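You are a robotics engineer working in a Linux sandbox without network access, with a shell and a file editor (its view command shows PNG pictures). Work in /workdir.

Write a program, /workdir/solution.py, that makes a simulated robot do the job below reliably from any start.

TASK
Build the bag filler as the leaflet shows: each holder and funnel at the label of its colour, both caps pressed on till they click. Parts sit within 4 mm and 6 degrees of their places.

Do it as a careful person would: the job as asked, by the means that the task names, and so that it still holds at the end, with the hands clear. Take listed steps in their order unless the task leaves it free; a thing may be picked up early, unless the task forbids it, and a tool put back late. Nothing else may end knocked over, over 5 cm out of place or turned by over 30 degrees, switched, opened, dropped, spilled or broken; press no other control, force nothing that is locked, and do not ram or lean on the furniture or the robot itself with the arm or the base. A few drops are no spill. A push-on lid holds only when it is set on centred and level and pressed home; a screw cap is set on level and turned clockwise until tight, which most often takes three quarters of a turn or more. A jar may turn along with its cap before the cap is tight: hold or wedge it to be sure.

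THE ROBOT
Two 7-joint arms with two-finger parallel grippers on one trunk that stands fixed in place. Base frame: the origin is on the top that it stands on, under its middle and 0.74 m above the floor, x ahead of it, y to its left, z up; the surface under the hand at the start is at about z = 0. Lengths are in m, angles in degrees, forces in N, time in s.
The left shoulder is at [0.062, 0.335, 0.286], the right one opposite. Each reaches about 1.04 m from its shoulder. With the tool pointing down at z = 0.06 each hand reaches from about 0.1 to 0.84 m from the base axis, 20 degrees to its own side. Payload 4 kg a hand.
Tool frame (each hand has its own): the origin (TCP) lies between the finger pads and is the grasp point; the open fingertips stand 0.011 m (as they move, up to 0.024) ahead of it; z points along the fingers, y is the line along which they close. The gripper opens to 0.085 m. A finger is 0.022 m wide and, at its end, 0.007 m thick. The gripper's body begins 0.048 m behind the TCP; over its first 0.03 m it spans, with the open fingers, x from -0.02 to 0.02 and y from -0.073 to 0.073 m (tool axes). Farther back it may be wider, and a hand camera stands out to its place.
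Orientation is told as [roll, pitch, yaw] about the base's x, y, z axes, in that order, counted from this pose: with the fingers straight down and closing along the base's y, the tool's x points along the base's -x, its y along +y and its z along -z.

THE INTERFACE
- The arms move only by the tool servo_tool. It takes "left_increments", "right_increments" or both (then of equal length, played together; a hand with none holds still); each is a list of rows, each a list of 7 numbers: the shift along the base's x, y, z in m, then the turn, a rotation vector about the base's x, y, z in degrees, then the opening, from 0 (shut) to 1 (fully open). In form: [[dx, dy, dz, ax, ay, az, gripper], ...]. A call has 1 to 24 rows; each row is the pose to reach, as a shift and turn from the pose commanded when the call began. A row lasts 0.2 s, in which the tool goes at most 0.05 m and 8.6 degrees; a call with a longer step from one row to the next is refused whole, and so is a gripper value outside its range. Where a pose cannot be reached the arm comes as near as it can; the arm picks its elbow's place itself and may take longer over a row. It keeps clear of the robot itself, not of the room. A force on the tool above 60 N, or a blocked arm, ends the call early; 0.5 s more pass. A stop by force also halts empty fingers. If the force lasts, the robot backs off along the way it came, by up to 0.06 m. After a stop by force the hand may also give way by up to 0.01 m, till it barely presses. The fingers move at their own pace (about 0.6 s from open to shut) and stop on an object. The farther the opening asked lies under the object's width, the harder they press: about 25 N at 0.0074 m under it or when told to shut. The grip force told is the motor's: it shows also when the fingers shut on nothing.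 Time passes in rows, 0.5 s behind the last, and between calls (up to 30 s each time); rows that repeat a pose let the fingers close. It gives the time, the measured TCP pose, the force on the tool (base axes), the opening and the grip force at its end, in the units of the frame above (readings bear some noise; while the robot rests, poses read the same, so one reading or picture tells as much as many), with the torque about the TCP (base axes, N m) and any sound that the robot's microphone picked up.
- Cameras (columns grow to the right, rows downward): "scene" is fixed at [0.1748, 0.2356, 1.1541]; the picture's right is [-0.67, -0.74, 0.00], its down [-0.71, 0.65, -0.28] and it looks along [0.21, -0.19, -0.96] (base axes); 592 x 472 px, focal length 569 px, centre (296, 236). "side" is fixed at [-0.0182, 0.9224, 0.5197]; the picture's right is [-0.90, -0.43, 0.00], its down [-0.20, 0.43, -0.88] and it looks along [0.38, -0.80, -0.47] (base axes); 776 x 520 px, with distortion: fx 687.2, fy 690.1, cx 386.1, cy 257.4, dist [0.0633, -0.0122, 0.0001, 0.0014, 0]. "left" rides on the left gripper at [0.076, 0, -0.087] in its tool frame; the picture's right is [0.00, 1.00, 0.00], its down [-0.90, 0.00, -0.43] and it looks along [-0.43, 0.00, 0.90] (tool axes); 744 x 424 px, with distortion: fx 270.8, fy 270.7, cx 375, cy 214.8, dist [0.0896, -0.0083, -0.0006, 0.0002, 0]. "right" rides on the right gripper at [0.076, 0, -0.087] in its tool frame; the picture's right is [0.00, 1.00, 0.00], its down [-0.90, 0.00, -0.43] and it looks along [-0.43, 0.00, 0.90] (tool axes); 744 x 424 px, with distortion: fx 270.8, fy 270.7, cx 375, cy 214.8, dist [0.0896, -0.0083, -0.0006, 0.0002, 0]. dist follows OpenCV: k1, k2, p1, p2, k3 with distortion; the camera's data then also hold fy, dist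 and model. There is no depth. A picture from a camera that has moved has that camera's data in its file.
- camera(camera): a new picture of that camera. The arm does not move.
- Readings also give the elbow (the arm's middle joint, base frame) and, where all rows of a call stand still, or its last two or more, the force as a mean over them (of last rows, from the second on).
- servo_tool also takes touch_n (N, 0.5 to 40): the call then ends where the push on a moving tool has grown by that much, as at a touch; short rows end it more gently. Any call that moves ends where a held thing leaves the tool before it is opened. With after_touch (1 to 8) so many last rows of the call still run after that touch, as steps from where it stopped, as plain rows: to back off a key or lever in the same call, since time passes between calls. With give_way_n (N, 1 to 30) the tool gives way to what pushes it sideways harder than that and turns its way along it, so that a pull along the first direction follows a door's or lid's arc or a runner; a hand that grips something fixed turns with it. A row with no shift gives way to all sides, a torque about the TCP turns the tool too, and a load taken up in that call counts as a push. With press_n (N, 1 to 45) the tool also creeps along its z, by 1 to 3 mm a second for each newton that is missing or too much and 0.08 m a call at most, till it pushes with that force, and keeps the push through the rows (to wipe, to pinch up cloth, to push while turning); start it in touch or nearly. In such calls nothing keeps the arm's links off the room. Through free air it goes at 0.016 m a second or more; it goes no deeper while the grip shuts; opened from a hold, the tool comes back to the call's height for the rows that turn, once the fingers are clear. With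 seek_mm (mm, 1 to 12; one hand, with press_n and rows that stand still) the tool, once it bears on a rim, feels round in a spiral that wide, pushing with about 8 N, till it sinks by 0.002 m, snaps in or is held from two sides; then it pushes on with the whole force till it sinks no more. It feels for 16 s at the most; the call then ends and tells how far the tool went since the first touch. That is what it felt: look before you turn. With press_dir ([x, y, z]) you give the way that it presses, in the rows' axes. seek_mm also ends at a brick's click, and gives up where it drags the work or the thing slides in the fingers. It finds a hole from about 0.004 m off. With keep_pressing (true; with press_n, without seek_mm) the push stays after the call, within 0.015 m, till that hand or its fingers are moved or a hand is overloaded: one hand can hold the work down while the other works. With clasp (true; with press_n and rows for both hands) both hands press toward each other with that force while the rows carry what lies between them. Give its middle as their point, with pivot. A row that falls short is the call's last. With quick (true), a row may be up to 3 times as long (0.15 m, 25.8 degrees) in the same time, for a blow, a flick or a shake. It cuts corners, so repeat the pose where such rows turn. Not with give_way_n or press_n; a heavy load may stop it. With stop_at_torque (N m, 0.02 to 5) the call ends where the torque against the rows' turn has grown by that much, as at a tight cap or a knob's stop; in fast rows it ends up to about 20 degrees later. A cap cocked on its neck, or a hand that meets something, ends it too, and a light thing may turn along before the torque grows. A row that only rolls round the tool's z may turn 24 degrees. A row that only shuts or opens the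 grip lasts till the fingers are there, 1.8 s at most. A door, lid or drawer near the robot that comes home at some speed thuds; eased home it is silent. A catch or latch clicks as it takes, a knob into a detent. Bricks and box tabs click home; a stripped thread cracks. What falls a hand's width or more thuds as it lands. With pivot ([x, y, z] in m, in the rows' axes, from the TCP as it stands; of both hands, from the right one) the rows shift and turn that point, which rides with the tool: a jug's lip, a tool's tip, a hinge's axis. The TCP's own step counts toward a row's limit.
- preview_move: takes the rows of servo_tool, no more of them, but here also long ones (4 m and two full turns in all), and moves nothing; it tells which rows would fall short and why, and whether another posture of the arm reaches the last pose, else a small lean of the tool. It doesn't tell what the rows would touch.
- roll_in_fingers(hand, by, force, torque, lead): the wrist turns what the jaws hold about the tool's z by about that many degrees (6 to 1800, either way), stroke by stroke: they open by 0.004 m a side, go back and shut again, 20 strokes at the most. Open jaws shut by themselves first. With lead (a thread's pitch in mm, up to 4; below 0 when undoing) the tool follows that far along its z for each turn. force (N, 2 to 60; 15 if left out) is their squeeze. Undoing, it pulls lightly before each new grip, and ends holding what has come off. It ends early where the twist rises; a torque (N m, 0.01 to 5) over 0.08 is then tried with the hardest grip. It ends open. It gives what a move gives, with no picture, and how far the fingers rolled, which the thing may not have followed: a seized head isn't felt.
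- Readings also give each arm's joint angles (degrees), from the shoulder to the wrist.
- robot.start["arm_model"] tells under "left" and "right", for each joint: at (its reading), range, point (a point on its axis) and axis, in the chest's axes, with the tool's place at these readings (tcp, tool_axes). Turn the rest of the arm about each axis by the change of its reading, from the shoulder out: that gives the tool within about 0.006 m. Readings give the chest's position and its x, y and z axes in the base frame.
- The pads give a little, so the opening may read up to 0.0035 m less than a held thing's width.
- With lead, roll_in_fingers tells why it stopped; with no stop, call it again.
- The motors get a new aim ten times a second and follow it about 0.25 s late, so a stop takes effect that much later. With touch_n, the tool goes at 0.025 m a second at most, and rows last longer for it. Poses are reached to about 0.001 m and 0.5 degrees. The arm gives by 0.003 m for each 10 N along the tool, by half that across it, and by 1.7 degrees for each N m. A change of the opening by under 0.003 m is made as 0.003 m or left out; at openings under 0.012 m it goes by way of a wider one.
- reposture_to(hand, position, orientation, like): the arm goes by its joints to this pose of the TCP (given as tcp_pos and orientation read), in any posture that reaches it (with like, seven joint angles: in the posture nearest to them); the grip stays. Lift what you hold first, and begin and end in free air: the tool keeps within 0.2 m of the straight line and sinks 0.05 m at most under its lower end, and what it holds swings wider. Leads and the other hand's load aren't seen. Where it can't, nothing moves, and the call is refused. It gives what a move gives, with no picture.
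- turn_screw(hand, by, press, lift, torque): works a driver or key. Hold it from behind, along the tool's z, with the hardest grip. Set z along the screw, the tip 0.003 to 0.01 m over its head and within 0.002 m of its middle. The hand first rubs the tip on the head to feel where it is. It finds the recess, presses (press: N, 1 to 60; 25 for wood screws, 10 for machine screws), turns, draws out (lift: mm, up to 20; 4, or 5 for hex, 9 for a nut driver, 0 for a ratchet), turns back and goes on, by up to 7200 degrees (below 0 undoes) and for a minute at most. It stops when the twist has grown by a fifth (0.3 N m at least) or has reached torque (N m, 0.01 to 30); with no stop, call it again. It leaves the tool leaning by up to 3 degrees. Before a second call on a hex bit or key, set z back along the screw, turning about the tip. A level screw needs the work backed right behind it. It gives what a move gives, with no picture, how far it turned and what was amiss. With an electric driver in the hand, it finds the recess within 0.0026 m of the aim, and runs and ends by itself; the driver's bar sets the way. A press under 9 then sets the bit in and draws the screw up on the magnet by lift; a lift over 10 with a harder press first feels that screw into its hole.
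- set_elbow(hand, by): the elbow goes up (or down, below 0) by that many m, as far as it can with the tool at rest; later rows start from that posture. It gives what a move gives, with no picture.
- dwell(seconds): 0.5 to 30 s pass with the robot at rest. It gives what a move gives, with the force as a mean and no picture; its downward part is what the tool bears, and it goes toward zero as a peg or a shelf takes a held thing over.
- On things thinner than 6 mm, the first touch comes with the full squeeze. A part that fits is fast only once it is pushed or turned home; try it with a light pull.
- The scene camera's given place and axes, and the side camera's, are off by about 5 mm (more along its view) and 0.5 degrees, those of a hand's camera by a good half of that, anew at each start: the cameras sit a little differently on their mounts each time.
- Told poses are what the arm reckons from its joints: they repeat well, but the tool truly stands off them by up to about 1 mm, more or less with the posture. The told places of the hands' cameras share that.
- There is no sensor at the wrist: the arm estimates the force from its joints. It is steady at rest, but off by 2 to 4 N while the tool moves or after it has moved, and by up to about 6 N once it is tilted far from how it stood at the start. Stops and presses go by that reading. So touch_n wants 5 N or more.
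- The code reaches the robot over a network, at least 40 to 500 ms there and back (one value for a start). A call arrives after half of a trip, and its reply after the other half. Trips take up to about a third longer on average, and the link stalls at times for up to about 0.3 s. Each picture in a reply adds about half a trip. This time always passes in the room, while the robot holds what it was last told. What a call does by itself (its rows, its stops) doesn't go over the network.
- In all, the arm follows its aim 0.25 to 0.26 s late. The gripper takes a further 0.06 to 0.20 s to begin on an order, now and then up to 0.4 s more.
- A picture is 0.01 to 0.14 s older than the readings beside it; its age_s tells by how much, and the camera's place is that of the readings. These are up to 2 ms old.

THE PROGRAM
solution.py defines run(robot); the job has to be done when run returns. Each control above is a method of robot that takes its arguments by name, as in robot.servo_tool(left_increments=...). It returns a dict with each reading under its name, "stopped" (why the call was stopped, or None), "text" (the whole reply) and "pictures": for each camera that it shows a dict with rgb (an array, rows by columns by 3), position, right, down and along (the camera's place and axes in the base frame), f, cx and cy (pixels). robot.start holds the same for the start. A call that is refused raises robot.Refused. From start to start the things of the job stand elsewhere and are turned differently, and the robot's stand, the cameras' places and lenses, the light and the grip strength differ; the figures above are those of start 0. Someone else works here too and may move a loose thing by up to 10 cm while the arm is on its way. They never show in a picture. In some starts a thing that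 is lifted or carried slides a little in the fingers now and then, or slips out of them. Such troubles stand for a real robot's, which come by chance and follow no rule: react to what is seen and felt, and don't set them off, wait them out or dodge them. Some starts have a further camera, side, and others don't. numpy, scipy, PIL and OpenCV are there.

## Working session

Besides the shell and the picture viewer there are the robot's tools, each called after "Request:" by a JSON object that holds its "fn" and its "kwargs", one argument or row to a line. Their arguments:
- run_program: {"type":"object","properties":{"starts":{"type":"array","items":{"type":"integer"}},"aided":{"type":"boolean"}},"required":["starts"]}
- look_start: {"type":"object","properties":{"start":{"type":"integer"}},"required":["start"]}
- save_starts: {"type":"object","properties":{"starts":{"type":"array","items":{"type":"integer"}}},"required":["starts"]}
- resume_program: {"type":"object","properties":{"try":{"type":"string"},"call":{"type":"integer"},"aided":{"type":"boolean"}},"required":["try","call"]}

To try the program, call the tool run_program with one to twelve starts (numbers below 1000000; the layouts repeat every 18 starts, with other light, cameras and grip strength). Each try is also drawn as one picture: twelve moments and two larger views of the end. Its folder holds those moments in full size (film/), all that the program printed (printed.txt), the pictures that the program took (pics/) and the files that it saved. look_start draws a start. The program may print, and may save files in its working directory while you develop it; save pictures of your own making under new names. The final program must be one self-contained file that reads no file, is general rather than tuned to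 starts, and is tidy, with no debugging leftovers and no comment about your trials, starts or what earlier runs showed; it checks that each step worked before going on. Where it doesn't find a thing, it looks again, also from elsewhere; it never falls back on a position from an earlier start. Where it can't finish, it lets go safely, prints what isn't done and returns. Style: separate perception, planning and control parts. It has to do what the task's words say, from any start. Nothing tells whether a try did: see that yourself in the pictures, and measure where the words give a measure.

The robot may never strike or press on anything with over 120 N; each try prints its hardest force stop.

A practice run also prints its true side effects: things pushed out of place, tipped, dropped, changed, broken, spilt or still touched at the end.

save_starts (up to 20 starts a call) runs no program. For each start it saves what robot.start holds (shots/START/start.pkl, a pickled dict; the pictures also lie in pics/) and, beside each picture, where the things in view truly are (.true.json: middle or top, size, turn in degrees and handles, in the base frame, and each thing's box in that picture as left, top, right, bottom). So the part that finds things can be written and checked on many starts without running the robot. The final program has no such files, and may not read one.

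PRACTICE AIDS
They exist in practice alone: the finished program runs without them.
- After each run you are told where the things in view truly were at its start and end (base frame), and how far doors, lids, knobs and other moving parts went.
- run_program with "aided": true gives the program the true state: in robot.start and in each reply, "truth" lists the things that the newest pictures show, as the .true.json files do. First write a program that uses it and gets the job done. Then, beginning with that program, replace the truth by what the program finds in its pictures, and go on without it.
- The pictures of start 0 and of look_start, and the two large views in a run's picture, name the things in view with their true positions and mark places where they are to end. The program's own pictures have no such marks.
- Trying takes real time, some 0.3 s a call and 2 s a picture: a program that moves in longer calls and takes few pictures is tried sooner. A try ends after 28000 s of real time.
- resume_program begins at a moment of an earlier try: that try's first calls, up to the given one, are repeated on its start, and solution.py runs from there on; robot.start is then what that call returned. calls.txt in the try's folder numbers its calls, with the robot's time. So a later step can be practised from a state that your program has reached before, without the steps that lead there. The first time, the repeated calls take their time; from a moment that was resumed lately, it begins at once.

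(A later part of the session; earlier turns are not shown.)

```bash
cd /workdir && wc -l src/*.py && cat src/00_head.py src/10_shapes.py src/12_things.py
```

```text
   140 src/00_head.py
   105 src/10_shapes.py
    65 src/12_things.py
   154 src/20_view.py
   148 src/24_fit.py
   322 src/28_find.py
    38 src/30_room.py
   246 src/32_scene.py
   339 src/40_kin.py
   284 src/50_plan.py
   184 src/60_hand.py
   388 src/70_job.py
  2413 total
"""Builds the bag filler: holders, uprights, deck, caps, funnels and stoppers, in the leaflet's order.

The file has five parts: geometry, the models of the things, perception (pictures -> poses),
planning (poses -> grasps and arm paths) and control (the moves, their checks and the job itself).
Lengths are in m, angles in degrees, and a pose is a 4 x 4 matrix in the robot's base frame.
"""
import contextlib
import itertools
from collections import Counter
from dataclasses import dataclass, replace
from functools import cache, cached_property, partial
from operator import attrgetter, itemgetter

import cv2
import numpy as np
from scipy import ndimage
from scipy.linalg import block_diag
from scipy.sparse import csr_matrix
from scipy.sparse.csgraph import dijkstra
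from scipy.spatial.transform import Rotation
from scipy.special import softmax

# ======================================================================================================
# Geometry
# ======================================================================================================

X, Y, Z = np.eye(3)


def shift(x=0.0, y=0.0, z=0.0):
    pose = np.eye(4)
    pose[:3, 3] = x, y, z
    return pose


def turn(axis, degrees):
    pose = np.eye(4)
    pose[:3, :3] = Rotation.from_rotvec(np.asarray(axis, float) * np.radians(degrees)).as_matrix()
    return pose


def frame(x_axis, y_axis, z_axis, origin):
    pose = np.eye(4)
    pose[:3] = np.column_stack([x_axis, y_axis, z_axis, origin])
    return pose


def inverse(pose):
    result = np.eye(4)
    result[:3, :3] = pose[:3, :3].T
    result[:3, 3] = -pose[:3, :3].T @ pose[:3, 3]
    return result


def carry(pose, points):
    """Points given in the pose's frame, in the frame outside."""
    return np.asarray(points) @ pose[:3, :3].T + pose[:3, 3]


def unit(vectors):
    return vectors / np.maximum(np.linalg.norm(vectors, axis=-1, keepdims=True), 1e-12)


def nudged(pose, step):
    """The pose shifted by step[:3] and turned about its own origin by step[3:] (radians, outer axes)."""
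    result = pose.copy()
    result[:3, :3] = Rotation.from_rotvec(step[3:]).as_matrix() @ pose[:3, :3]
    result[:3, 3] += step[:3]
    return result


def step_between(start, end):
    """The step for which nudged(start, step) is end."""
    return np.r_[end[:3, 3] - start[:3, 3], Rotation.from_matrix(end[:3, :3] @ start[:3, :3].T).as_rotvec()]


def angle_between(a, b):
    return np.degrees(np.arccos(np.clip(unit(a) @ unit(b), -1, 1)))


def apart(a, b):
    """How far two poses lie apart, in m and in degrees."""
    step = step_between(a, b)
    return np.linalg.norm(step[:3]), np.degrees(np.linalg.norm(step[3:]))


def are_near(a, b, metres, degrees):
    return bool(np.all(np.less(apart(a, b), (metres, degrees))))


def levelled(pose):
    """The pose with its z upright."""
    return nudged(pose, np.r_[0, 0, 0, unit(np.cross(pose[:3, 2], Z)) * np.radians(angle_between(pose[:3, 2], Z))])


def heading(direction):
    return np.degrees(np.arctan2(direction[1], direction[0]))


def level_direction(degrees):
    return np.array([np.cos(np.radians(degrees)), np.sin(np.radians(degrees)), 0.0])


@dataclass
class Solid:
    """A box with rounded upright corners; with corners as large as it is wide, a cylinder."""
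    pose: np.ndarray
    half: tuple
    corner: float = 0.0

    def moved(self, pose):
        return Solid(pose @ self.pose, self.half, self.corner)


def box(xs, ys, zs):
    spans = np.array([xs, ys, zs], float)
    return Solid(shift(*spans.mean(1)), tuple(np.ptp(spans, axis=1) / 2))


def cylinder(radius, zs, x=0.0, y=0.0):
    return Solid(shift(x, y, np.mean(zs)), (radius, radius, np.ptp(zs) / 2), radius)


def distance_to(solids, points, reach=0.12):
    """Signed distance from each point to the nearest solid; at most reach."""
    flat = points.reshape(-1, 3)
    nearest = np.full(len(flat), reach)
    low, high = flat.min(0) - reach, flat.max(0) + reach
    for solid in solids:
        axes, middle = solid.pose[:3, :3], solid.pose[:3, 3]
        extent = np.abs(axes) @ solid.half
        if (middle + extent < low).any() or (middle - extent > high).any():
            continue
        x, y, z = np.abs(axes.T @ (flat - middle).T) - np.array(solid.half)[:, None]
        x, y = x + solid.corner, y + solid.corner
        side = np.hypot(np.maximum(x, 0), np.maximum(y, 0)) + np.minimum(np.maximum(x, y), 0) - solid.corner
        gap = np.hypot(np.maximum(side, 0), np.maximum(z, 0)) + np.minimum(np.maximum(side, z), 0)
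        np.minimum(nearest, gap, out=nearest)
    return nearest.reshape(points.shape[:-1])


# ======================================================================================================
# Models: shapes
# ======================================================================================================

class Loft:
    """A body through a stack of rounded rectangles, given in mm as height, half length, half width, corner."""

    def __init__(self, rings, x=0.0, y=0.0):
        self.rings, self.middle = np.array(rings, float) / 1000, np.array([x, y, 0]) / 1000

    def depth(self, points):
        """About how far inside the points lie; below zero outside."""
        x, y, z = np.moveaxis(points - self.middle, -1, 0)
        heights = self.rings[:, 0]
        half_x, half_y, corner = (np.interp(z, heights, column) for column in self.rings.T[1:])
        x, y = np.abs(x) - half_x + corner, np.abs(y) - half_y + corner
        side = np.hypot(np.maximum(x, 0), np.maximum(y, 0)) + np.minimum(np.maximum(x, y), 0) - corner
        return np.minimum(-side, np.minimum(z - heights[0], heights[-1] - z))

    def mesh(self):
        """Corner points by ring and by turn, closed at both ends, and the normals of the faces between them."""
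        count = 48 if self.rings[:, 3].any() else 4
        angles = (np.arange(count) + 0.5) * 2 * np.pi / count
        outward = np.column_stack([np.cos(angles), np.sin(angles)])
        rings = np.vstack([self.rings[0] * [1, 0, 0, 0], self.rings, self.rings[-1] * [1, 0, 0, 0]])[:, None]
        flat = np.sign(outward) * (rings[..., 1:3] - rings[..., 3:]) + outward * rings[..., 3:]
        corners = np.dstack([flat, np.broadcast_to(rings[..., 0], flat.shape[:2])]) + self.middle
        turned = np.roll(corners, -1, axis=1)
        return corners, unit(np.cross(turned[1:] - corners[:-1], corners[1:] - turned[:-1]))


def turned_loft(profile, x=0.0, y=0.0):
    """A round body from pairs of height and radius."""
    return Loft([(z, radius, radius, radius) for z, radius in profile], x, y)


def slab(length, width, zs, corner=0.0, x=0.0, y=0.0):
    return Loft([(z, length / 2, width / 2, corner) for z in zs], x, y)


class Shape:
    """Bodies, less their hollows, with printed patches on them; and the edges that a picture may show."""

    def __init__(self, bodies, hollows=(), patches=(), spacing=0.0015):
        self.bodies, self.hollows = bodies, hollows
        self.corners = np.vstack([body.mesh()[0].reshape(-1, 3) for body in bodies])
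        self.low, self.high = self.corners.min(0), self.corners.max(0)
        self.middle = (self.low + self.high) / 2
        edges = [self._edges(loft) for loft in (*bodies, *hollows)] + [self._outline(patch) for patch in patches]
        starts, ends, first, second, printed = map(np.concatenate, zip(*edges))
        counts = np.ceil(np.linalg.norm(ends - starts, axis=1) / spacing - 1e-6).astype(int)
        counts[((first * second).sum(1) > 0.9999) & ~printed] = 0
        which = np.repeat(np.arange(len(counts)), counts)
        shares = (np.arange(len(which)) - (np.cumsum(counts) - counts)[which] + 0.5) / counts[which]
        self.points = starts[which] + shares[:, None] * (ends - starts)[which]
        self.tangents, self.faces = unit(ends - starts)[which], np.stack([first[which], second[which]])
        self.printed, self.creased = printed[which], (self.faces[0] * self.faces[1]).sum(1) < 0.6
        scattered = np.random.default_rng(0).uniform(self.low, self.high, (2000, 3))
        self.core = scattered[self.depth(scattered) > 0.001][:40]

    def _edges(self, loft):
        corners, normals = loft.mesh()
        if loft in self.hollows:
            mouths = self.depth(corners[[0, -1], 0] + [-0.0004 * Z, 0.0004 * Z]) < 0
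            normals[[0, -1]] *= np.where(mouths, -1, 1)[:, None, None]
            normals = -normals
        around = corners[1:-1], np.roll(corners, -1, axis=1)[1:-1], normals[:-1], normals[1:]
        upward = corners[:-1], corners[1:], np.roll(normals, 1, axis=1), normals
        columns = [np.vstack([a.reshape(-1, 3), b.reshape(-1, 3)]) for a, b in zip(around, upward)]
        return *columns, np.zeros(len(columns[0]), bool)

    @staticmethod
    def _outline(patch):
        ring = patch.mesh()[0][1]
        up = np.tile(Z, (len(ring), 1))
        return ring, np.roll(ring, -1, axis=0), up, up, np.ones(len(ring), bool)

    def depth(self, points):
        inside = np.max([body.depth(points) for body in self.bodies], axis=0)
        for hollow in self.hollows:
            inside = np.minimum(inside, -hollow.depth(points))
        return inside

    def resting(self, tipped):
        """The pose in which the shape, turned so, lies on the plane z = 0 with its middle over the origin."""
        x, y, _ = carry(tipped, self.middle)
        return shift(-x, -y, -carry(tipped, self.corners)[:, 2].min()) @ tipped

    def hides(self, eye, points, margin=0.00015, steps=40):
        """Which of the points the shape hides from the eye; all in the shape's own frame."""
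        rays = eye - points
        bounds = (np.array([self.low, self.high])[:, None] - points) / np.where(rays == 0, 1e-9, rays)
        enter, leave = np.maximum(bounds.min(0).max(1), 0), np.minimum(bounds.max(0).min(1), 1)
        hidden = enter < leave
        shares = np.linspace(enter[hidden], leave[hidden], steps + 1)[1:, :, None]
        hidden[hidden] = (self.depth(points[hidden] + shares * rays[hidden]) > margin).any(0)
        return hidden

    def edges_from(self, eye):
        """The edge points that face the eye, as indices, and which of them are rims with a gap behind."""
        facing = ((eye - self.points) * self.faces).sum(2) > 0
        rim = facing[0] != facing[1]
        chosen = np.flatnonzero(rim | (facing[0] & (self.creased | self.printed)))
        return chosen, rim[chosen] | self.printed[chosen]


# ======================================================================================================
# Models: the things of the job (sizes in mm, each about the middle of its underside)
# ======================================================================================================

COLOURS = ("red", "yellow", "green")
STATIONS, ENDS = (-80, 0, 80), (-138, 138)
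BOARD_TOP = 0.008


@dataclass(eq=False)
class Kind:
    """A kind of thing. It looks the same again after period degrees about its own axis, where 0 means round.
    Tips are the ways it can rest, upright first; seen_at are heights at which it then shows its material.
    Flips are the turns about its y axis after which it has much the same outline."""
    name: str
    shape: Shape
    period: int
    tips: tuple = (np.eye(4),)
    seen_at: tuple = ()
    flips: tuple = ()

    @property
    def may_lean(self):
        return self.shape.high[2] < 0.06


LABELS = [slab(66, 22, (26, 26), x=x, y=-36) for x in STATIONS]
BASE = Kind("base", Shape(
    [slab(320, 104, (2, 26), 5)],
    [slab(53.5, 37.5, (18, 26), x=x) for x in STATIONS] + [slab(12.7, 40.8, (2, 26), x=x) for x in ENDS],
    LABELS, spacing=0.002), 360)
HOLDER = Kind("holder", Shape(
    [Loft([(0, 23.7, 15.8, 1.3), (2, 25.7, 17.85, 3.3), (51.4, 25.7, 17.85, 3.3), (52, 25.1, 17.25, 2.7)])],
    [slab(46.4, 30.7, (3, 52), 2.8)]),
    180, (np.eye(4), turn(X, 90), turn(Y, 90), turn(X, 180)), (0.035, 0.02), (90, 180, 270))
UPRIGHT = Kind("upright", Shape(
    [Loft([(0, 4.6, 18.6, 0), (1.5, 5.85, 19.8, 0), (20, 5.85, 19.8, 0), (20, 5.85, 28.6, 0), (117.8, 5.85, 28.6, 0)]),
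     turned_loft([(117.8, 4.85), (137.5, 4.85), (140, 3.5)])]),
    180, (np.eye(4), turn(Y, 90), turn(X, 90)), (0.08, 0.015))
DECK = Kind("deck", Shape(
    [slab(308, 58, (0, 10), 6)],
    [turned_loft([(0, 18.7), (10, 18.7)], x) for x in STATIONS] + [turned_loft([(0, 5.6), (10, 5.6)], x) for x in ENDS],
    spacing=0.002), 180)
CAP = Kind("cap", Shape(
    [turned_loft([(0, 11.3), (16.7, 11.3), (18, 9.2), (19, 5.8)])], [turned_loft([(0, 5.2), (13, 5.2)])],
    spacing=0.001), 0, (np.eye(4), turn(Y, 88), turn(Y, 180)), (0.016, 0.034), (180,))
FUNNEL = Kind("funnel", Shape(
    [turned_loft([(0, 14), (30.5, 14), (36, 18), (43.9, 18), (43.9, 23), (65.7, 29), (83.6, 29)])],
    [turned_loft([(0, 10.8), (44, 10.8), (47, 12.4), (47, 19.6), (66, 25.8), (83.6, 26.4)])]),
    0, (np.eye(4), turn(Y, 77), turn(Y, 180)), (0.07, 0.03))
STOPPER = Kind("stopper", Shape(
    [turned_loft([(0, 7.4), (4, 10.2), (16, 10.2), (16, 15.5), (18, 15.5), (23.5, 4), (58, 4), (58, 7), (60, 8.9),
                  (77, 8.9), (78, 8)])], spacing=0.001),
    0, (np.eye(4), turn(Y, 96.5), turn(Y, 180)), (0.078, 0.025, 0.012))
FUNNEL_BOARD = Kind("funnel board", Shape(
    [slab(270, 320, (0, 8))] + [turned_loft([(8, 15), (20, 15)], x, -12) for x in (-88, 0, 88)]
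    + [turned_loft([(8, 9.5), (25, 9.5)], x, 95) for x in (-88, 0, 88)],
    [turned_loft([(8, 11), (20, 11)], x, -12) for x in (-88, 0, 88)], spacing=0.003), 360)
FRAME_BOARD = Kind("frame board", Shape(
    [slab(270, 320, (0, 8))] + [slab(6, 36, (8, 22), x=x + side, y=70) for x in (-95, -20) for side in (-9.5, 9.5)]
    + [slab(72, 8, (8, 16), x=85, y=y) for y in (-115, 115)], spacing=0.003), 360)
BOARDS = FUNNEL_BOARD, FRAME_BOARD
LEAFLET = Kind("leaflet", Shape([slab(420, 324, (0, 4))], spacing=0.004), 360, (turn(X, 54),))
```

```bash
cd /workdir && cat src/20_view.py src/24_fit.py
```

```text
# ======================================================================================================
# Perception: pictures
# ======================================================================================================

DIRECTIONS = 8
MATERIALS = (*COLOURS, "brown", "black", "white")
PALM_SPHERES = [(0.006, y, -0.068, 0.013) for y in (-0.024, -0.012, 0, 0.012, 0.024)]


class View:
    """A picture of a hand's camera. The mount is that camera's error of place, shared by all its pictures."""

    def __init__(self, picture, mount, opening):
        self.rgb = np.asarray(picture["rgb"], np.uint8)
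        axes = Rotation.from_matrix(np.column_stack([picture[name] for name in ("right", "down", "along")]))
        self.told, self.mount = frame(*axes.as_matrix().T, picture["position"]), mount
        self.focal = np.array([picture["f"], picture.get("fy", picture["f"])])
        self.centre = np.array([picture["cx"], picture["cy"]])
        self.lens = picture.get("dist", np.zeros(5))
        self.tool = self.told @ inverse(CAMERA_MOUNT)
        spheres = gripper_spheres(opening)
        self.gripper = np.vstack([spheres[spheres[:, 2] > -0.088], PALM_SPHERES])

    @property
    def pose(self):
        return self.told @ self.mount

    @property
    def eye(self):
        return self.pose[:3, 3]

    @cached_property
    def colours(self):
        return self.rgb.astype(np.float32)

    def shades(self):
        """Logarithms of the colours over the colour of the table, so that light and cast count little."""
        pixels = self.colours[::4, ::4][self.open_pixels[::4, ::4] > 0] + 5
        tints = np.ptp(np.log(pixels), axis=1)
        pixels = pixels[(tints < np.quantile(tints, 0.3) + 0.05)]
        white = np.median(pixels[pixels.sum(1) >= np.median(pixels.sum(1))], axis=0)
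        return np.log(self.colours / white + 0.04)

    @cached_property
    def layers(self):
        """Maps, from 0 to 255, of the edges in each direction and of each material."""
        shades = self.shades()
        edges = edge_maps(shades)
        maps = [*edges, *material_maps(shades, edges.max(0))]
        return (255 * np.array(maps) * self.open_pixels).astype(np.uint8)

    def project(self, points):
        """Pixel places (column, row) of points; far off the picture for those that the camera cannot face."""
        x, y, depth = np.moveaxis(carry(inverse(self.pose), points), -1, 0)
        ahead = depth > 0.55 * np.hypot(x, y)
        depth = np.where(ahead, depth, 1.0)
        x, y = np.where(ahead, x / depth, -2.0), np.where(ahead, y / depth, -2.0)
        k1, k2, p1, p2, k3 = self.lens
        square = x * x + y * y
        radial = 1 + square * (k1 + square * (k2 + square * k3))
        return np.stack([x * radial + 2 * p1 * x * y + p2 * (square + 2 * x * x),
                         y * radial + p1 * (square + 2 * y * y) + 2 * p2 * x * y], -1) * self.focal + self.centre

    def framed(self, pixels, border=4):
        return ((pixels > border) & (pixels < np.array(self.rgb.shape[1::-1]) - 1 - border)).all(-1)

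    def past_gripper(self, points, margin=0.002):
        """Which points the hand's own fingers leave in sight."""
        rays, middles = points.reshape(-1, 3) - self.eye, carry(self.tool, self.gripper[:, :3]) - self.eye
        lengths = np.linalg.norm(rays, axis=1, keepdims=True)
        along = rays / lengths @ middles.T
        depth = (self.gripper[:, 3] + margin) ** 2 - (middles ** 2).sum(1) + along ** 2
        hidden = (depth > 0) & (along - np.sqrt(np.maximum(depth, 0)) < lengths)
        return ~hidden.any(1).reshape(points.shape[:-1])

    @cached_property
    def open_pixels(self):
        """A mask of the pixels that look past the gripper."""
        rows, columns = self.rgb.shape[:2]
        pixels = np.stack(np.meshgrid(np.arange(1.5, columns, 4), np.arange(1.5, rows, 4)), -1)
        rays = cv2.undistortPoints(((pixels - self.centre) / self.focal).reshape(-1, 1, 2), np.eye(3), self.lens)
        far = carry(self.pose, np.insert(rays[:, 0], 2, 1.0, axis=1)).reshape(*pixels.shape[:2], 3)
        mask = cv2.resize(self.past_gripper(far).astype(np.uint8), (columns, rows), interpolation=cv2.INTER_NEAREST)
        return cv2.erode(mask, np.ones((5, 5)), borderValue=0)

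    def lookup(self, image, points):
        """The image's values where the points show, and whether they show at all."""
        pixels = self.project(points)
        return sample(image, pixels), sample(self.open_pixels, pixels) > 0

    def material_at(self, material, points):
        values, shown = self.lookup(self.layers[DIRECTIONS + MATERIALS.index(material)], points)
        return values / 255, shown


def ramp(values, zero, one):
    return np.clip((values - zero) / (one - zero), 0, 1)


def material_maps(shades, edges):
    """How much each pixel looks like each of the materials."""
    red, green, blue = cv2.split(cv2.GaussianBlur(shades, (0, 0), 0.8))
    warm, sallow, light = red - green, green - blue, np.maximum(red, green)
    grey = ramp(np.hypot(warm, 0.6 * sallow), 0.15, 0.07)
    reds, yellows = ramp(warm - 0.5 * sallow, 0.25, 0.42), ramp(sallow - warm, 0.3, 0.55) * ramp(warm, 0, 0.12)
    browns = ramp(light, -0.45, -0.8) * ramp(warm, 0.18, 0.28) * (1 - reds) * (1 - yellows)
    whites = grey * ramp(light, -0.9, -0.55) * ramp(cv2.GaussianBlur(edges, (0, 0), 3), 0.03, 0.25)
    return reds, yellows, ramp(warm, -0.06, -0.2) * ramp(sallow, 0.05, 0.2), browns, grey * ramp(light, -0.6, -1), whites


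def edge_maps(shades):
    """For each direction across an edge, how clearly such an edge runs at or next to each pixel."""
    smooth = cv2.GaussianBlur(np.logaddexp(shades, np.float32(-2)), (0, 0), 0.9)
    across, down = (cv2.Sobel(smooth, -1, dx, 1 - dx, scale=1 / 8) for dx in (1, 0))
    total, even, skew = (cv2.GaussianBlur(cv2.transform(product, np.ones((1, 3))), (0, 0), 0.9) for product in (
        across ** 2 + down ** 2, across ** 2 - down ** 2, 2 * across * down))
    strength = np.sqrt(np.hypot(even, skew))
    ridge = np.maximum(strength - cv2.GaussianBlur(strength, (0, 0), 2.5), 0) ** 2
    clear = ridge / (ridge + 0.012 ** 2)
    angles = 2 * np.pi * np.arange(DIRECTIONS, dtype=np.float32) / DIRECTIONS
    aligned = [np.maximum(even * np.cos(angle) + skew * np.sin(angle), 0) / (total + 1e-9) for angle in angles]
    return np.array([cv2.GaussianBlur(cv2.dilate(clear * share ** 2, np.ones((3, 3))), (0, 0), 1) for share in aligned])


def direction_of(normals):
    """Which of the edge maps holds edges with these normals (column, row)."""
    return np.round(np.arctan2(normals[..., 1], normals[..., 0]) / np.pi * DIRECTIONS).astype(int) % DIRECTIONS


def sample(image, pixels):
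    """The image's values at pixel places of any shape; zero outside."""
    flat = pixels.reshape(-1, 2).astype(np.float32)
    padded = np.resize(flat, (len(flat) // 512 + 1, 512, 2))
    values = cv2.remap(image, padded, None, cv2.INTER_LINEAR).reshape(-1, *image.shape[2:])
    return values[:len(flat)].reshape(pixels.shape[:-1] + image.shape[2:])


def ground_grid(xs, ys, z=0.0):
    return np.stack(np.broadcast_arrays(xs[:, None], ys[None], z), -1)


def find_wall(views, outward, span):
    """How far out the table meets a wall: a long straight step from light to dark. None if none shows."""
    offsets, along = np.arange(*span, 0.003), np.arange(-0.9, 0.9, 0.01)
    points = offsets[:, None, None] * outward + along[:, None] * np.cross(Z, outward)
    support = np.zeros((len(offsets) - 9, len(along)), bool)
    for view in views:
        shades, shown = view.lookup(view.shades(), points)
        runs = np.lib.stride_tricks.sliding_window_view(np.where(shown, shades.mean(-1), np.nan), 10, axis=0)
        step = runs[..., :4].min(-1) - runs[..., 6:].max(-1)
        support |= (step > 0.1) & (np.ptp(runs[..., :4], axis=-1) < step) & (np.ptp(shades[:-9], axis=-1) < 0.3)
    lengths = ndimage.uniform_filter1d(support.sum(1) * 0.01, 3)
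    return offsets[np.argmax(lengths)] + 0.0135 if lengths.max() > 0.1 else None

# ======================================================================================================
# Perception: fitting shapes to the edges in pictures
# ======================================================================================================

PIXEL_SLIPS = np.array([slip for slip in itertools.product(np.arange(-1.5, 2, 0.5), repeat=2) if np.hypot(*slip) < 1.6])


@dataclass(eq=False)
class Thing:
    """A thing and its pose. It is examined once it was seen from near, and doubted while it needs another look."""
    kind: Kind
    pose: np.ndarray
    colour: str = ""
    examined: bool = False
    doubted: bool = False

    @property
    def shape(self):
        return self.kind.shape

    @property
    def middle(self):
        return carry(self.pose, self.shape.middle)

    def at(self, pose):
        return Thing(self.kind, pose, self.colour)

    def turned(self, about):
        """The thing turned about its middle, by a rotation vector in degrees."""
        centring = shift(*self.shape.middle)
        return self.at(nudged(self.pose @ centring, np.r_[0, 0, 0, np.radians(about)]) @ inverse(centring))

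    def flipped(self):
        return [self.turned(degrees * self.pose[:3, 1]) for degrees in self.kind.flips]

    def hides(self, eye, points):
        inward = inverse(self.pose)
        return self.shape.hides(carry(inward, eye), carry(inward, points))


class Sighting:
    """The edges of one thing that one picture should show."""

    def __init__(self, view, thing, others=(), gap=3.0):
        self.view, self.thing = view, thing
        shape = thing.shape
        chosen, rim = shape.edges_from(carry(inverse(thing.pose), view.eye))
        self.points, self.tangents, self.rim = shape.points[chosen], shape.tangents[chosen], rim
        pixels, normals = self.in_picture()
        cells = np.column_stack([pixels // gap, np.abs(normals[:, 0]) > 0.7, rim]) @ [4, 4096, 2, 1]
        keep = np.unique(cells, return_index=True)[1]
        keep = keep[view.framed(pixels[keep])]
        places = carry(thing.pose, self.points[keep])
        shown = view.past_gripper(places)
        for blocker in (thing, *others):
            shown[shown] = ~blocker.hides(view.eye, places[shown])
        self._keep(keep[shown])

    def _keep(self, which):
        self.points, self.tangents, self.rim = self.points[which], self.tangents[which], self.rim[which]

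    def __len__(self):
        return len(self.points)

    def in_picture(self):
        """Where the edge points show, and the directions across the edges there."""
        pixels, ahead = self.view.project(carry(self.thing.pose, [self.points, self.points + 0.0002 * self.tangents]))
        return pixels, unit(ahead - pixels)[:, ::-1] * [1, -1]

    def crossings(self, reach):
        """Along a line across each edge: where the picture has edges (pixels), their clearness and their contrast."""
        pixels, normals = self.in_picture()
        offsets = np.arange(-reach - 2, reach + 2.1, 0.5)
        lines = pixels[:, None] + offsets[:, None] * normals[:, None]
        beside = normals[:, None, ::-1] * [1, -1]
        colours = sample(self.view.colours, np.stack([lines - 1.2 * beside, lines, lines + 1.2 * beside])).mean(0)
        slopes = np.linalg.norm(colours[:, 3:] - colours[:, :-3], axis=2)
        before, here, after = slopes[:, :-2], slopes[:, 1:-1], slopes[:, 2:]
        offsets = offsets[1:-4] + 0.75 + 0.25 * (after - before) / np.maximum(2 * here - before - after, 1e-6)
        contrast = np.where((here > before) & (here >= after), here / (colours.mean(2)[:, 2:-3] + 30), 0)
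        return np.clip(offsets, -reach - 1, reach + 1), contrast ** 2 / (contrast ** 2 + 0.07 ** 2), contrast

    def match(self, reach):
        """How far across each edge the picture's own edge lies, in pixels, and how clear it is, from 0 to 1."""
        offsets, clearness, contrast = self.crossings(reach)
        best = np.arange(len(self)), (clearness * contrast ** 0.3 / (1 + 2 * (offsets / reach) ** 2)).argmax(1)
        return offsets[best], clearness[best]

    def equations(self, reach):
        """Misses in pixels, their weights, and how a shift of each edge point in the room would change them."""
        misses, clearness = self.match(reach)
        places, normals = carry(self.thing.pose, self.points), self.in_picture()[1]
        moved = self.view.project(places + 0.0001 * np.vstack([np.zeros(3), np.eye(3)])[:, None])
        slopes = ((moved[1:] - moved[0]) * normals).sum(2).T / 0.0001
        weights = clearness * np.where(self.rim, 1, 0.4) / (1 + (misses / (0.3 * reach)) ** 2) ** 2
        return misses, weights, slopes, places

    def agreement(self):
        """For each edge point, how well the picture bears it out, from 0 to 1. As a whole it may be a little off."""
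        offsets, clearness, _ = self.crossings(2.5)
        best = np.arange(len(self))[:, None], np.argsort(-clearness, axis=1)[:, :2]
        misses = offsets[best] - (PIXEL_SLIPS @ self.in_picture()[1].T)[..., None]
        fits = (clearness[best] * np.exp(-0.5 * (misses / 0.65) ** 2)).max(2)
        return fits[np.argmax(fits.sum(1))]


def stiffness(spreads, axes=np.eye(3)):
    """How firmly a pose is believed, from its spreads along (m) and about (degrees) the axes."""
    both = np.kron(np.eye(2), axes)
    return both @ np.diag(np.r_[spreads[:3], np.radians(spreads[3:])] ** -2.0) @ both.T


LOOSE = stiffness((0.02, 0.02, 0.004, 8, 8, 20))
FLAT = stiffness((0.02, 0.02, 0.0003, 0.1, 0.1, 20))
ROUGHLY_FLAT = stiffness((0.02, 0.02, 0.004, 0.5, 0.5, 3))
MOUNT_BELIEF = stiffness((0.003, 0.003, 0.005, 0.3, 0.3, 0.3))
VIEW_BELIEF = stiffness((0.0004, 0.0004, 0.0004, 0.05, 0.05, 0.05))
WIDE = (9, 7, 5, 4, 3, 2, 2)


def moments(slopes, places, pivot):
    """From the effects of shifting points, the effects of shifting them all and of turning them about a pivot."""
    return np.hstack([slopes, np.cross(places - pivot, slopes)])


def fit(thing, views, belief=LOOSE, others=(), reaches=(6, 4, 3, 2, 2), expected=None):
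    """Moves the thing till its edges lie on those in the views; belief ties it to the expected pose."""
    expected = thing.pose if expected is None else expected
    for reach in reaches:
        offset = step_between(nudged(expected, np.zeros(6)), thing.pose)
        offset[:3] = thing.middle - carry(expected, thing.shape.middle)
        matrix, vector = belief.copy(), -belief @ offset
        if not thing.kind.period:
            matrix[3:, 3:] += 1e7 * np.outer(thing.pose[:3, 2], thing.pose[:3, 2])
        for sighting in sightings(thing, views, others):
            misses, weights, slopes, places = sighting.equations(reach)
            rows = moments(slopes, places, thing.middle)
            weighted = rows.T * weights * min(1, 60 / len(sighting)) ** 0.5
            matrix, vector = matrix + weighted @ rows, vector + weighted @ misses
        centring = shift(*thing.shape.middle)
        thing.pose = nudged(thing.pose @ centring, np.linalg.solve(matrix, vector)) @ inverse(centring)
    return thing


def sightings(thing, views, others=()):
    others = [other for other in others if other is not thing and other.kind not in BOARDS]
    return [sighting for sighting in (Sighting(view, thing, others) for view in views) if len(sighting) >= 8]
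```

```bash
cd /workdir && cat src/28_find.py src/30_room.py
```

```text
# ======================================================================================================
# Perception: finding things
# ======================================================================================================

TABLE_XS, TABLE_YS = np.arange(-0.06, 0.74, 0.004), np.arange(-0.72, 0.96, 0.004)
ANY_HEIGHTS, SIGHT = np.arange(0.015, 0.2, 0.014), 0.5
LIKELY, SURE = 0.42, 0.6


def nearest_views(views, point, count, size=0.03):
    """The views that show the place best: near ones, the newest first among equals, from differing sides."""
    probes = point + size * np.array([X, -X, Y, -Y, 0 * Z])
    rays = np.array([view.eye - point for view in views])
    merits = np.array([view.lookup(view.open_pixels, probes)[1].mean() for view in views]) ** 2
    distances = np.linalg.norm(rays, axis=1)
    merits *= (distances < SIGHT + size) / np.maximum(distances, 0.15) ** 2 * np.linspace(0.95, 1, len(views))
    chosen = []
    while len(chosen) < count and merits.max() > 1:
        best = np.argmax(merits)
        chosen.append(views[best])
        merits *= 1 - np.exp((unit(rays) @ unit(rays[best]) - 1) / 0.03) * 0.8
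        merits[best] = 0
    return chosen


def peaks(scores, spacing, least):
    """Indices of the local maxima, the highest first."""
    tops = np.argwhere((scores == ndimage.maximum_filter(scores, spacing)) & (scores > least))
    return [tuple(index) for index in tops[np.argsort(-scores[tuple(tops.T)])]]


def edge_evidence(thing, views, others=()):
    """How much of the thing's edges the views bear out, and how much they should show."""
    earned = possible = 0.0
    for sighting in sightings(thing, views, others):
        weights = np.where(sighting.rim, 1, 0.4) * min(1, 200 / len(sighting)) ** 0.5
        earned, possible = earned + weights @ sighting.agreement(), possible + weights.sum()
    return earned, possible


def material_share(thing, views, others=()):
    """How much of the thing shows its material, from 0 to 1. In a shadow, white may show as black."""
    core, shares = carry(thing.pose, thing.shape.core), []
    for view in views:
        values, shown = view.material_at(thing.colour, core)
        values += view.material_at("black", core)[0] if thing.colour == "white" else 0
        for other in others:
            shown &= other is thing or other.kind in BOARDS or ~other.hides(view.eye, core)
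        shares += list(values[shown])
    return np.sum(shares) / (len(shares) + 1)


def support(thing, views, others=()):
    """How well the views bear the thing out, from 0 to 1, by its edges and its material."""
    earned, possible = edge_evidence(thing, views, others)
    return earned / (possible + 3) * (ramp(material_share(thing, views, others), 0, 0.3) if thing.colour else 1)


def likeliest(things, views, others=(), upright_first=False, toll=0.35):
    """Of several poses for one thing, the one that explains the most edges, less a toll for all that it should show."""
    def merit(thing):
        earned, possible = edge_evidence(thing, views, others)
        return earned * (1 + upright_first * np.interp(thing.pose[2, 2], (-1, 0, 1), (-0.12, 0, 0.04))) - toll * possible
    return max(things, key=merit)


def flat_guesses(kind, height, views):
    """Poses at which the outline of a flat thing's top, at that height, lies on edges; the best first."""
    ground = ground_grid(TABLE_XS, TABLE_YS, height)
    evidence, counts = np.zeros((DIRECTIONS, *ground.shape[:2]), np.float32), np.full(ground.shape[:2], 0.3, np.float32)
    for view in views:
        pixels = view.project(ground)
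        shown = (sample(view.open_pixels, pixels) > 0) & (np.linalg.norm(ground - view.eye, axis=2) < SIGHT)
        along_x, along_y = (slope[shown] for slope in np.gradient(pixels, axis=(0, 1)))
        for index, angle in enumerate(np.pi * np.arange(DIRECTIONS) / DIRECTIONS):
            normals = (np.cos(angle) * along_y - np.sin(angle) * along_x)[:, ::-1] * [1, -1]
            evidence[index][shown] += layer_values(view, direction_of(normals), pixels[shown])
        counts += shown
    border = int(np.linalg.norm(kind.shape.high[:2]) / 0.004) + 2
    evidence = np.pad((evidence / counts).astype(np.uint16), ((0, 0), (border, border), (border, border)))
    top = kind.shape.bodies[0].rings[-1, 0]
    rim = np.flatnonzero((np.abs(kind.shape.points[:, 2] - top) < 1e-4) & (kind.shape.printed | kind.shape.creased))
    rim, yaws = rim[::len(rim) // 120 + 1], np.arange(0, kind.period, 1.5)
    scores = np.zeros((len(yaws), *counts.shape), np.uint16)
    for score, yaw in zip(scores, yaws):
        cells = np.round(carry(turn(Z, yaw), kind.shape.points[rim]) / 0.004).astype(int) + border
        for (row, column, _), index in zip(cells, direction_of(carry(turn(Z, yaw + 90), kind.shape.tangents[rim]))):
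            score += evidence[index, row:row + len(TABLE_XS), column:column + len(TABLE_YS)]
    best = scores.max(0)
    return [shift(TABLE_XS[row], TABLE_YS[column], height - top) @ turn(Z, yaws[scores[:, row, column].argmax()])
            for row, column in peaks(best, 9, 0.6 * best.max())[:3]]


def layer_values(view, layers, pixels):
    """For each pixel place, the value in its own layer of the view."""
    rows, columns = view.rgb.shape[:2]
    stacked = np.stack([pixels[..., 0], np.clip(pixels[..., 1], 0, rows - 1) + layers * rows], -1)
    return sample(view.layers.reshape(-1, columns), stacked)


def unexplained_pixels(view, known):
    """A mask of the pixels that show neither the gripper nor a known thing that stands up from the table."""
    mask = view.open_pixels.copy()
    for thing in known:
        pixels = view.project(carry(thing.pose, thing.shape.points[::3]))
        pixels = pixels[view.framed(pixels, -150)]
        if thing.kind not in (*BOARDS, BASE, DECK) and len(pixels) > 2:
            cv2.fillConvexPoly(mask, cv2.convexHull(pixels.astype(np.int32)), 0)
    return cv2.erode(mask, np.ones((3, 3)))


def material_places(kind, material, heights, views, known, room):
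    """Places where the views agree on the material and no known thing accounts for it; the best first."""
    found, masks = [], [unexplained_pixels(view, known) for view in views]
    for height in heights:
        ground = ground_grid(TABLE_XS, TABLE_YS, height)
        sums, counts = np.zeros(ground.shape[:2]), np.full(ground.shape[:2], 0.5)
        for view, mask in zip(views, masks):
            pixels = view.project(ground)
            shown = (sample(mask, pixels) > 0) & (np.linalg.norm(ground - view.eye, axis=2) < SIGHT)
            sums += sample(view.layers[DIRECTIONS + MATERIALS.index(material)], pixels) / 255 * shown
            counts += shown
        shares = ramp(sums / counts, 0.2, 1) * room.has_table_at(ground)
        spread = np.clip(kind.shape.high[0] / 0.007, 1.5, 3)
        scores = ndimage.gaussian_filter(shares, spread) - 0.8 * ndimage.gaussian_filter(shares, 4 * spread)
        found += [(scores[index], ground[index]) for index in peaks(scores, 7, 0.04)]
    places = []
    for _, place in sorted(found, key=itemgetter(0), reverse=True):
        if all(np.linalg.norm((place - other) * [1, 1, 0.25]) > 0.018 for other in places):
            places.append(place)
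    return places


def accounts_for(thing, place):
    local = carry(inverse(thing.pose), place)
    return thing.kind not in BOARDS and (np.abs(local - thing.shape.middle) < np.ptp(thing.shape.corners, axis=0) / 2 + 0.004).all()


def scan(thing, views, shifts):
    """The best of the shifts for a thing whose turn is about right, and its score."""
    scores, weight = np.zeros(len(shifts)), 0.3
    core = carry(thing.pose, thing.shape.core[::2])
    for view in views:
        sighting = Sighting(view, thing, gap=5.0)
        if len(sighting) < 5:
            continue
        pixels, normals = sighting.in_picture()
        places, layers = carry(thing.pose, sighting.points), direction_of(normals)
        weights = np.where(sighting.rim, 1, 0.4)
        weights /= weights.sum()
        if thing.colour:
            places = np.vstack([places, core])
            layers = np.r_[layers, [DIRECTIONS + MATERIALS.index(thing.colour)] * len(core)]
            weights = np.r_[weights, [0.4 / len(core)] * len(core)]
        moved = view.project(places + 0.001 * np.vstack([np.zeros(3), np.eye(3)])[:, None]).astype(np.float32)
        pixels = moved[0] + np.tensordot(shifts.astype(np.float32) * 1000, moved[1:] - moved[0], 1)
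        scores, weight = scores + layer_values(view, layers, pixels) @ weights / 255, weight + 1
    return scores.max() / weight, shift(*shifts[scores.argmax()]) @ thing.pose


def square_of_shifts(first, second, reach, step):
    steps = np.arange(-reach, reach + step / 2, step)
    return (steps[:, None, None] * first + steps[:, None] * second).reshape(-1, 3)


def floor_heights(place, known):
    """The heights at which something near the place may stand: the table's, a board's, or either."""
    beyond = min([np.max(np.abs(carry(inverse(board.pose), place)[:2]) - board.shape.high[:2])
                  for board in known if board.kind in BOARDS], default=0.0)
    return [height for height, possible in ((0.0, beyond > -0.02), (BOARD_TOP, beyond < 0.03)) if possible]


def resting_guesses(kind, place, heights):
    """The poses in which a thing of the kind may rest with its middle or, lying long, either end over the place."""
    for tip in kind.tips:
        standing = abs(tip[2, 2]) > 0.9
        yaws = np.arange(0, kind.period or 1, 12) if standing else np.arange(0, 360, 15)
        offsets = (0,) if standing or kind.may_lean else (-0.02, 0.02)
        for yaw, offset, height in itertools.product(yaws, offsets, heights):
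            yield shift(place[0], place[1], height) @ turn(Z, yaw) @ shift(*offset * tip[:2, 2]) @ kind.shape.resting(tip)


def tumbled_guesses(kind, place):
    """Poses of a thing of the kind, turned in every way, with its middle or, if it is long, either end at the place."""
    for tilt, spin in itertools.product(range(0, 91 if kind.flips else 181, 18), range(0, kind.period or 1, 22)):
        yaws = np.linspace(0, 360, int(20 * np.sin(np.radians(tilt))) + 1, endpoint=False)
        for yaw, offset in itertools.product(yaws, (0,) if kind.may_lean else (-0.018, 0.018)):
            yield shift(*place) @ turn(Z, yaw) @ turn(Y, tilt) @ turn(Z, spin) @ shift(*offset * Z - kind.shape.middle)


def cube_of_shifts(reach, step):
    return np.array(list(itertools.product(np.arange(-reach, reach + step / 2, step), repeat=3)))


def leaned(thing, views):
    """The thing, tipped step by step for as long as it then fits the views better."""
    shifts = cube_of_shifts(0.002, 0.002)
    score, pose = scan(thing, views, shifts)
    for degrees in (9, 9, 5):
        tipped = [thing.at(pose).turned(degrees * axis) for axis in np.vstack([np.eye(3), -np.eye(3)])]
        score, pose = max([(score, pose)] + [scan(other, views, shifts) for other in tipped], key=itemgetter(0))
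    return thing.at(pose)


def promising(things, views, shifts, count):
    """The best few of many guesses for one thing, each shifted to where it fits best, and each pointing its own way."""
    rough, chosen = sorted((scan(thing, views, shifts) for thing in things), key=itemgetter(0), reverse=True), []
    for score, pose in rough:
        if len(chosen) < count and score > max(0.75 * rough[0][0], 0.3) and all(
                angle_between(pose[:3, 2], other.pose[:3, 2]) > 25 for other in chosen):
            chosen.append(things[0].at(pose))
    return chosen


def resting_near(kind, colour, place, views, known, reach=0.024):
    """Poses in which the views may show a thing of that kind near the place, on the table or a board."""
    guesses = [Thing(kind, pose, colour) for pose in resting_guesses(kind, place, floor_heights(place, known))]
    things = promising(guesses, views[:4], square_of_shifts(X, Y, reach, 0.003), 6)
    things += [leaned(thing, views[:4]) for thing in things if kind.may_lean and thing.pose[2, 2] > -0.5]
    return [fit(thing, views, others=known) for thing in things]


def tumbled_near(kind, colour, place, views, known):
    """Poses in which the views may show a thing of that kind near the place, whatever holds it up."""
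    guesses = [Thing(kind, pose, colour) for pose in tumbled_guesses(kind, place)]
    things = [leaned(thing, views[:4]) for thing in promising(guesses, views[:4], cube_of_shifts(0.0175, 0.0035), 8)]
    return [fit(way, views, others=known, reaches=WIDE) for thing in things for way in (thing, *thing.flipped())]


def find_loose(kind, colour, count, views, known, room, anyhow=False):
    """Up to that many things of a kind that are not among the known ones; if asked, also ones that have tumbled."""
    found = []
    searches = [(resting_near, kind.seen_at, 4 * count + 3), (tumbled_near, ANY_HEIGHTS, 3)]
    for poses_near, heights, tries in searches[:1 + anyhow]:
        for place in material_places(kind, colour, heights, views, known, room):
            sure = [thing for score, thing in found if score > SURE]
            if len(sure) >= count or not tries:
                break
            if not any(accounts_for(thing, place) for thing in known + sure):
                tries, near = tries - 1, nearest_views(views, place, 6)
                things = near and poses_near(kind, colour, place, near, known + sure)
                thing = things and likeliest(things, near, known + sure, upright_first=True)
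                if thing and not any(accounts_for(other, thing.middle) for other in known + sure):
                    found.append((support(thing, near, known + sure), thing))
                    thing.doubted = found[-1][0] < SURE or poses_near is tumbled_near
    things = []
    for score, thing in sorted(found, key=itemgetter(0), reverse=True):
        if score > LIKELY and not any(accounts_for(other, thing.middle) for other in things):
            things.append(thing)
    return things[:count]


def find_leaflet(views, room):
    """The leaflet, which leans against the back wall."""
    leaning = turn(Z, -90) @ LEAFLET.shape.resting(LEAFLET.tips[0])
    shifts, things = square_of_shifts(X, Y, 0.015, 0.003), []
    for y in np.arange(-0.2, 0.45, 0.025):
        thing = Thing(LEAFLET, shift(room.back - 0.1, y) @ leaning)
        things.append(thing.at(scan(thing, views, shifts)[1]))
    return fit(likeliest(things, views), views, FLAT)


def label_colours(base, views):
    """The colours of the base's labels, in the order of its stations, and how clearly they show, from 0 to 1."""
    patch = square_of_shifts(3 * X, Y, 0.008, 0.002)
    points = carry(base.pose, [label.middle + label.rings[0, 0] * Z + patch for label in LABELS])
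    shares = {}
    for colour in COLOURS:
        values, shown = np.array([view.material_at(colour, points) for view in views]).swapaxes(0, 1)
        shares[colour] = (values * shown).sum((0, 2)) / (shown.sum((0, 2)) + 1)
    return max(((np.mean([shares[colour][station] for station, colour in enumerate(order)]), order)
                for order in itertools.permutations(COLOURS)), key=itemgetter(0))


def find_base(views):
    """The base, told from other outlines by its labels; None if it doesn't show."""
    guesses = [Thing(BASE, pose @ turn(Z, yaw)) for pose in flat_guesses(BASE, 0.026, views) for yaw in (0, 180)]
    clearness = [label_colours(guess, views)[0] for guess in guesses]
    return fit(guesses[np.argmax(clearness)], views, FLAT, reaches=WIDE) if max(clearness) > 0.3 else None


def find_deck(views, known):
    """The deck, on its risers or wherever else it lies flat; None if it doesn't show."""
    found = []
    for height in (0.026, 0.018, 0.01, 0.036):
        for pose in flat_guesses(DECK, height, views):
            deck = fit(Thing(DECK, pose), views, others=known, reaches=WIDE)
            found.append((support(deck, nearest_views(views, deck.middle, 6, 0.1), known), deck))
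            if found[-1][0] > SURE:
                return deck
    score, deck = max(found, key=itemgetter(0))
    return deck if score > LIKELY else None


def calibrate(base, views, mounts, reaches=(0.015, 0.003)):
    """Moves the base and the cameras' mounts till all views, each a little off by itself, agree on the base."""
    spans = {id(block): slice(6 * index, 6 * index + 6) for index, block in enumerate([base, *mounts, *views])}
    belief = block_diag(FLAT, *[MOUNT_BELIEF] * len(mounts), *[VIEW_BELIEF] * len(views))
    for reach in reaches:
        level = shift(*base.pose[:2, 3]) @ turn(Z, heading(base.pose[:, 0]))
        offsets = [step_between(level, base.pose)] + [step_between(np.eye(4), mount) for mount in mounts]
        matrix, vector = belief.copy(), -belief @ np.r_[np.concatenate(offsets), np.zeros(6 * len(views))]
        for view in views:
            if len(Sighting(view, base)) < 150:
                continue
            seen = fit(base.at(scan(base, [view], square_of_shifts(X, Y, reach, 0.0015))[1]), [view], ROUGHLY_FLAT)
            if support(seen, [view]) < 0.5:
                continue
            sighting = Sighting(view, seen)
            misses, weights, slopes, places = sighting.equations(2)
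            misses += (slopes * (places - carry(base.pose, sighting.points))).sum(1)
            rows = np.zeros((len(misses), len(vector)))
            rows[:, spans[id(base)]] = moments(slopes, places, base.pose[:3, 3])
            rows[:, spans[id(view)]] = rows[:, spans[id(view.mount)]] = \
                -moments(slopes, places, view.eye) @ np.kron(np.eye(2), view.told[:3, :3])
            matrix, vector = matrix + (rows.T * weights) @ rows, vector + (rows.T * weights) @ misses
        steps = np.linalg.solve(matrix, vector)
        base.pose = nudged(base.pose, steps[spans[id(base)]])
        for mount in mounts:
            mount[:] = nudged(mount, steps[spans[id(mount)]])


@dataclass
class Room:
    """The table between its back wall and its side wall, the shelf over it and the robot's own post."""
    back: float
    side: float

    @cached_property
    def post(self):
        return [box((-0.11, 0.075), (-0.055, 0.055), (0, 0.135)),
                Solid(shift(-0.085, 0, 0.44) @ turn(Y, -12.4), (0.03, 0.03, 0.33), 0.03)]

    @property
    def solids(self):
        far = (-1, 1.5)
        return [box(far, far, (-0.1, 0)), box((self.back - 0.372, 1), far, (0.657, 0.69)),
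                box((self.back - 0.008, 1), far, (0, 1)), box(far, (-1, self.side + 0.008), (0, 1)), *self.post]

    @staticmethod
    def unseen(height):
        """The space in which things of that height may stand."""
        return [box((0.05, 0.75), (-0.7, 0.95), (0, BOARD_TOP + height))]

    @property
    def unseen_leaflet(self):
        """The space in which the leaflet may lean."""
        return [Solid(shift(self.back - 0.11, 0.12, 0.133) @ turn(Y, 36) @ shift(0.05), (0.055, 0.38, 0.165))]

    def has_table_at(self, points):
        x, y = points[..., 0], points[..., 1]
        free = (x > 0.0) & (x < self.back - 0.012) & (y > self.side + 0.012) & (y < self.side + 1.49)
        return free & (np.hypot(x - 0.06, np.abs(y) - 0.33) > 0.05) & ((x > 0.08) | (np.abs(y) > 0.06))


def read_room(views):
    """The room as the views show it; a wall that doesn't show is taken to be as near as it can be."""
    return Room(find_wall(views, X, (0.56, 0.9)) or 0.62, -(find_wall(views, -Y, (0.42, 0.95)) or 0.49))
```

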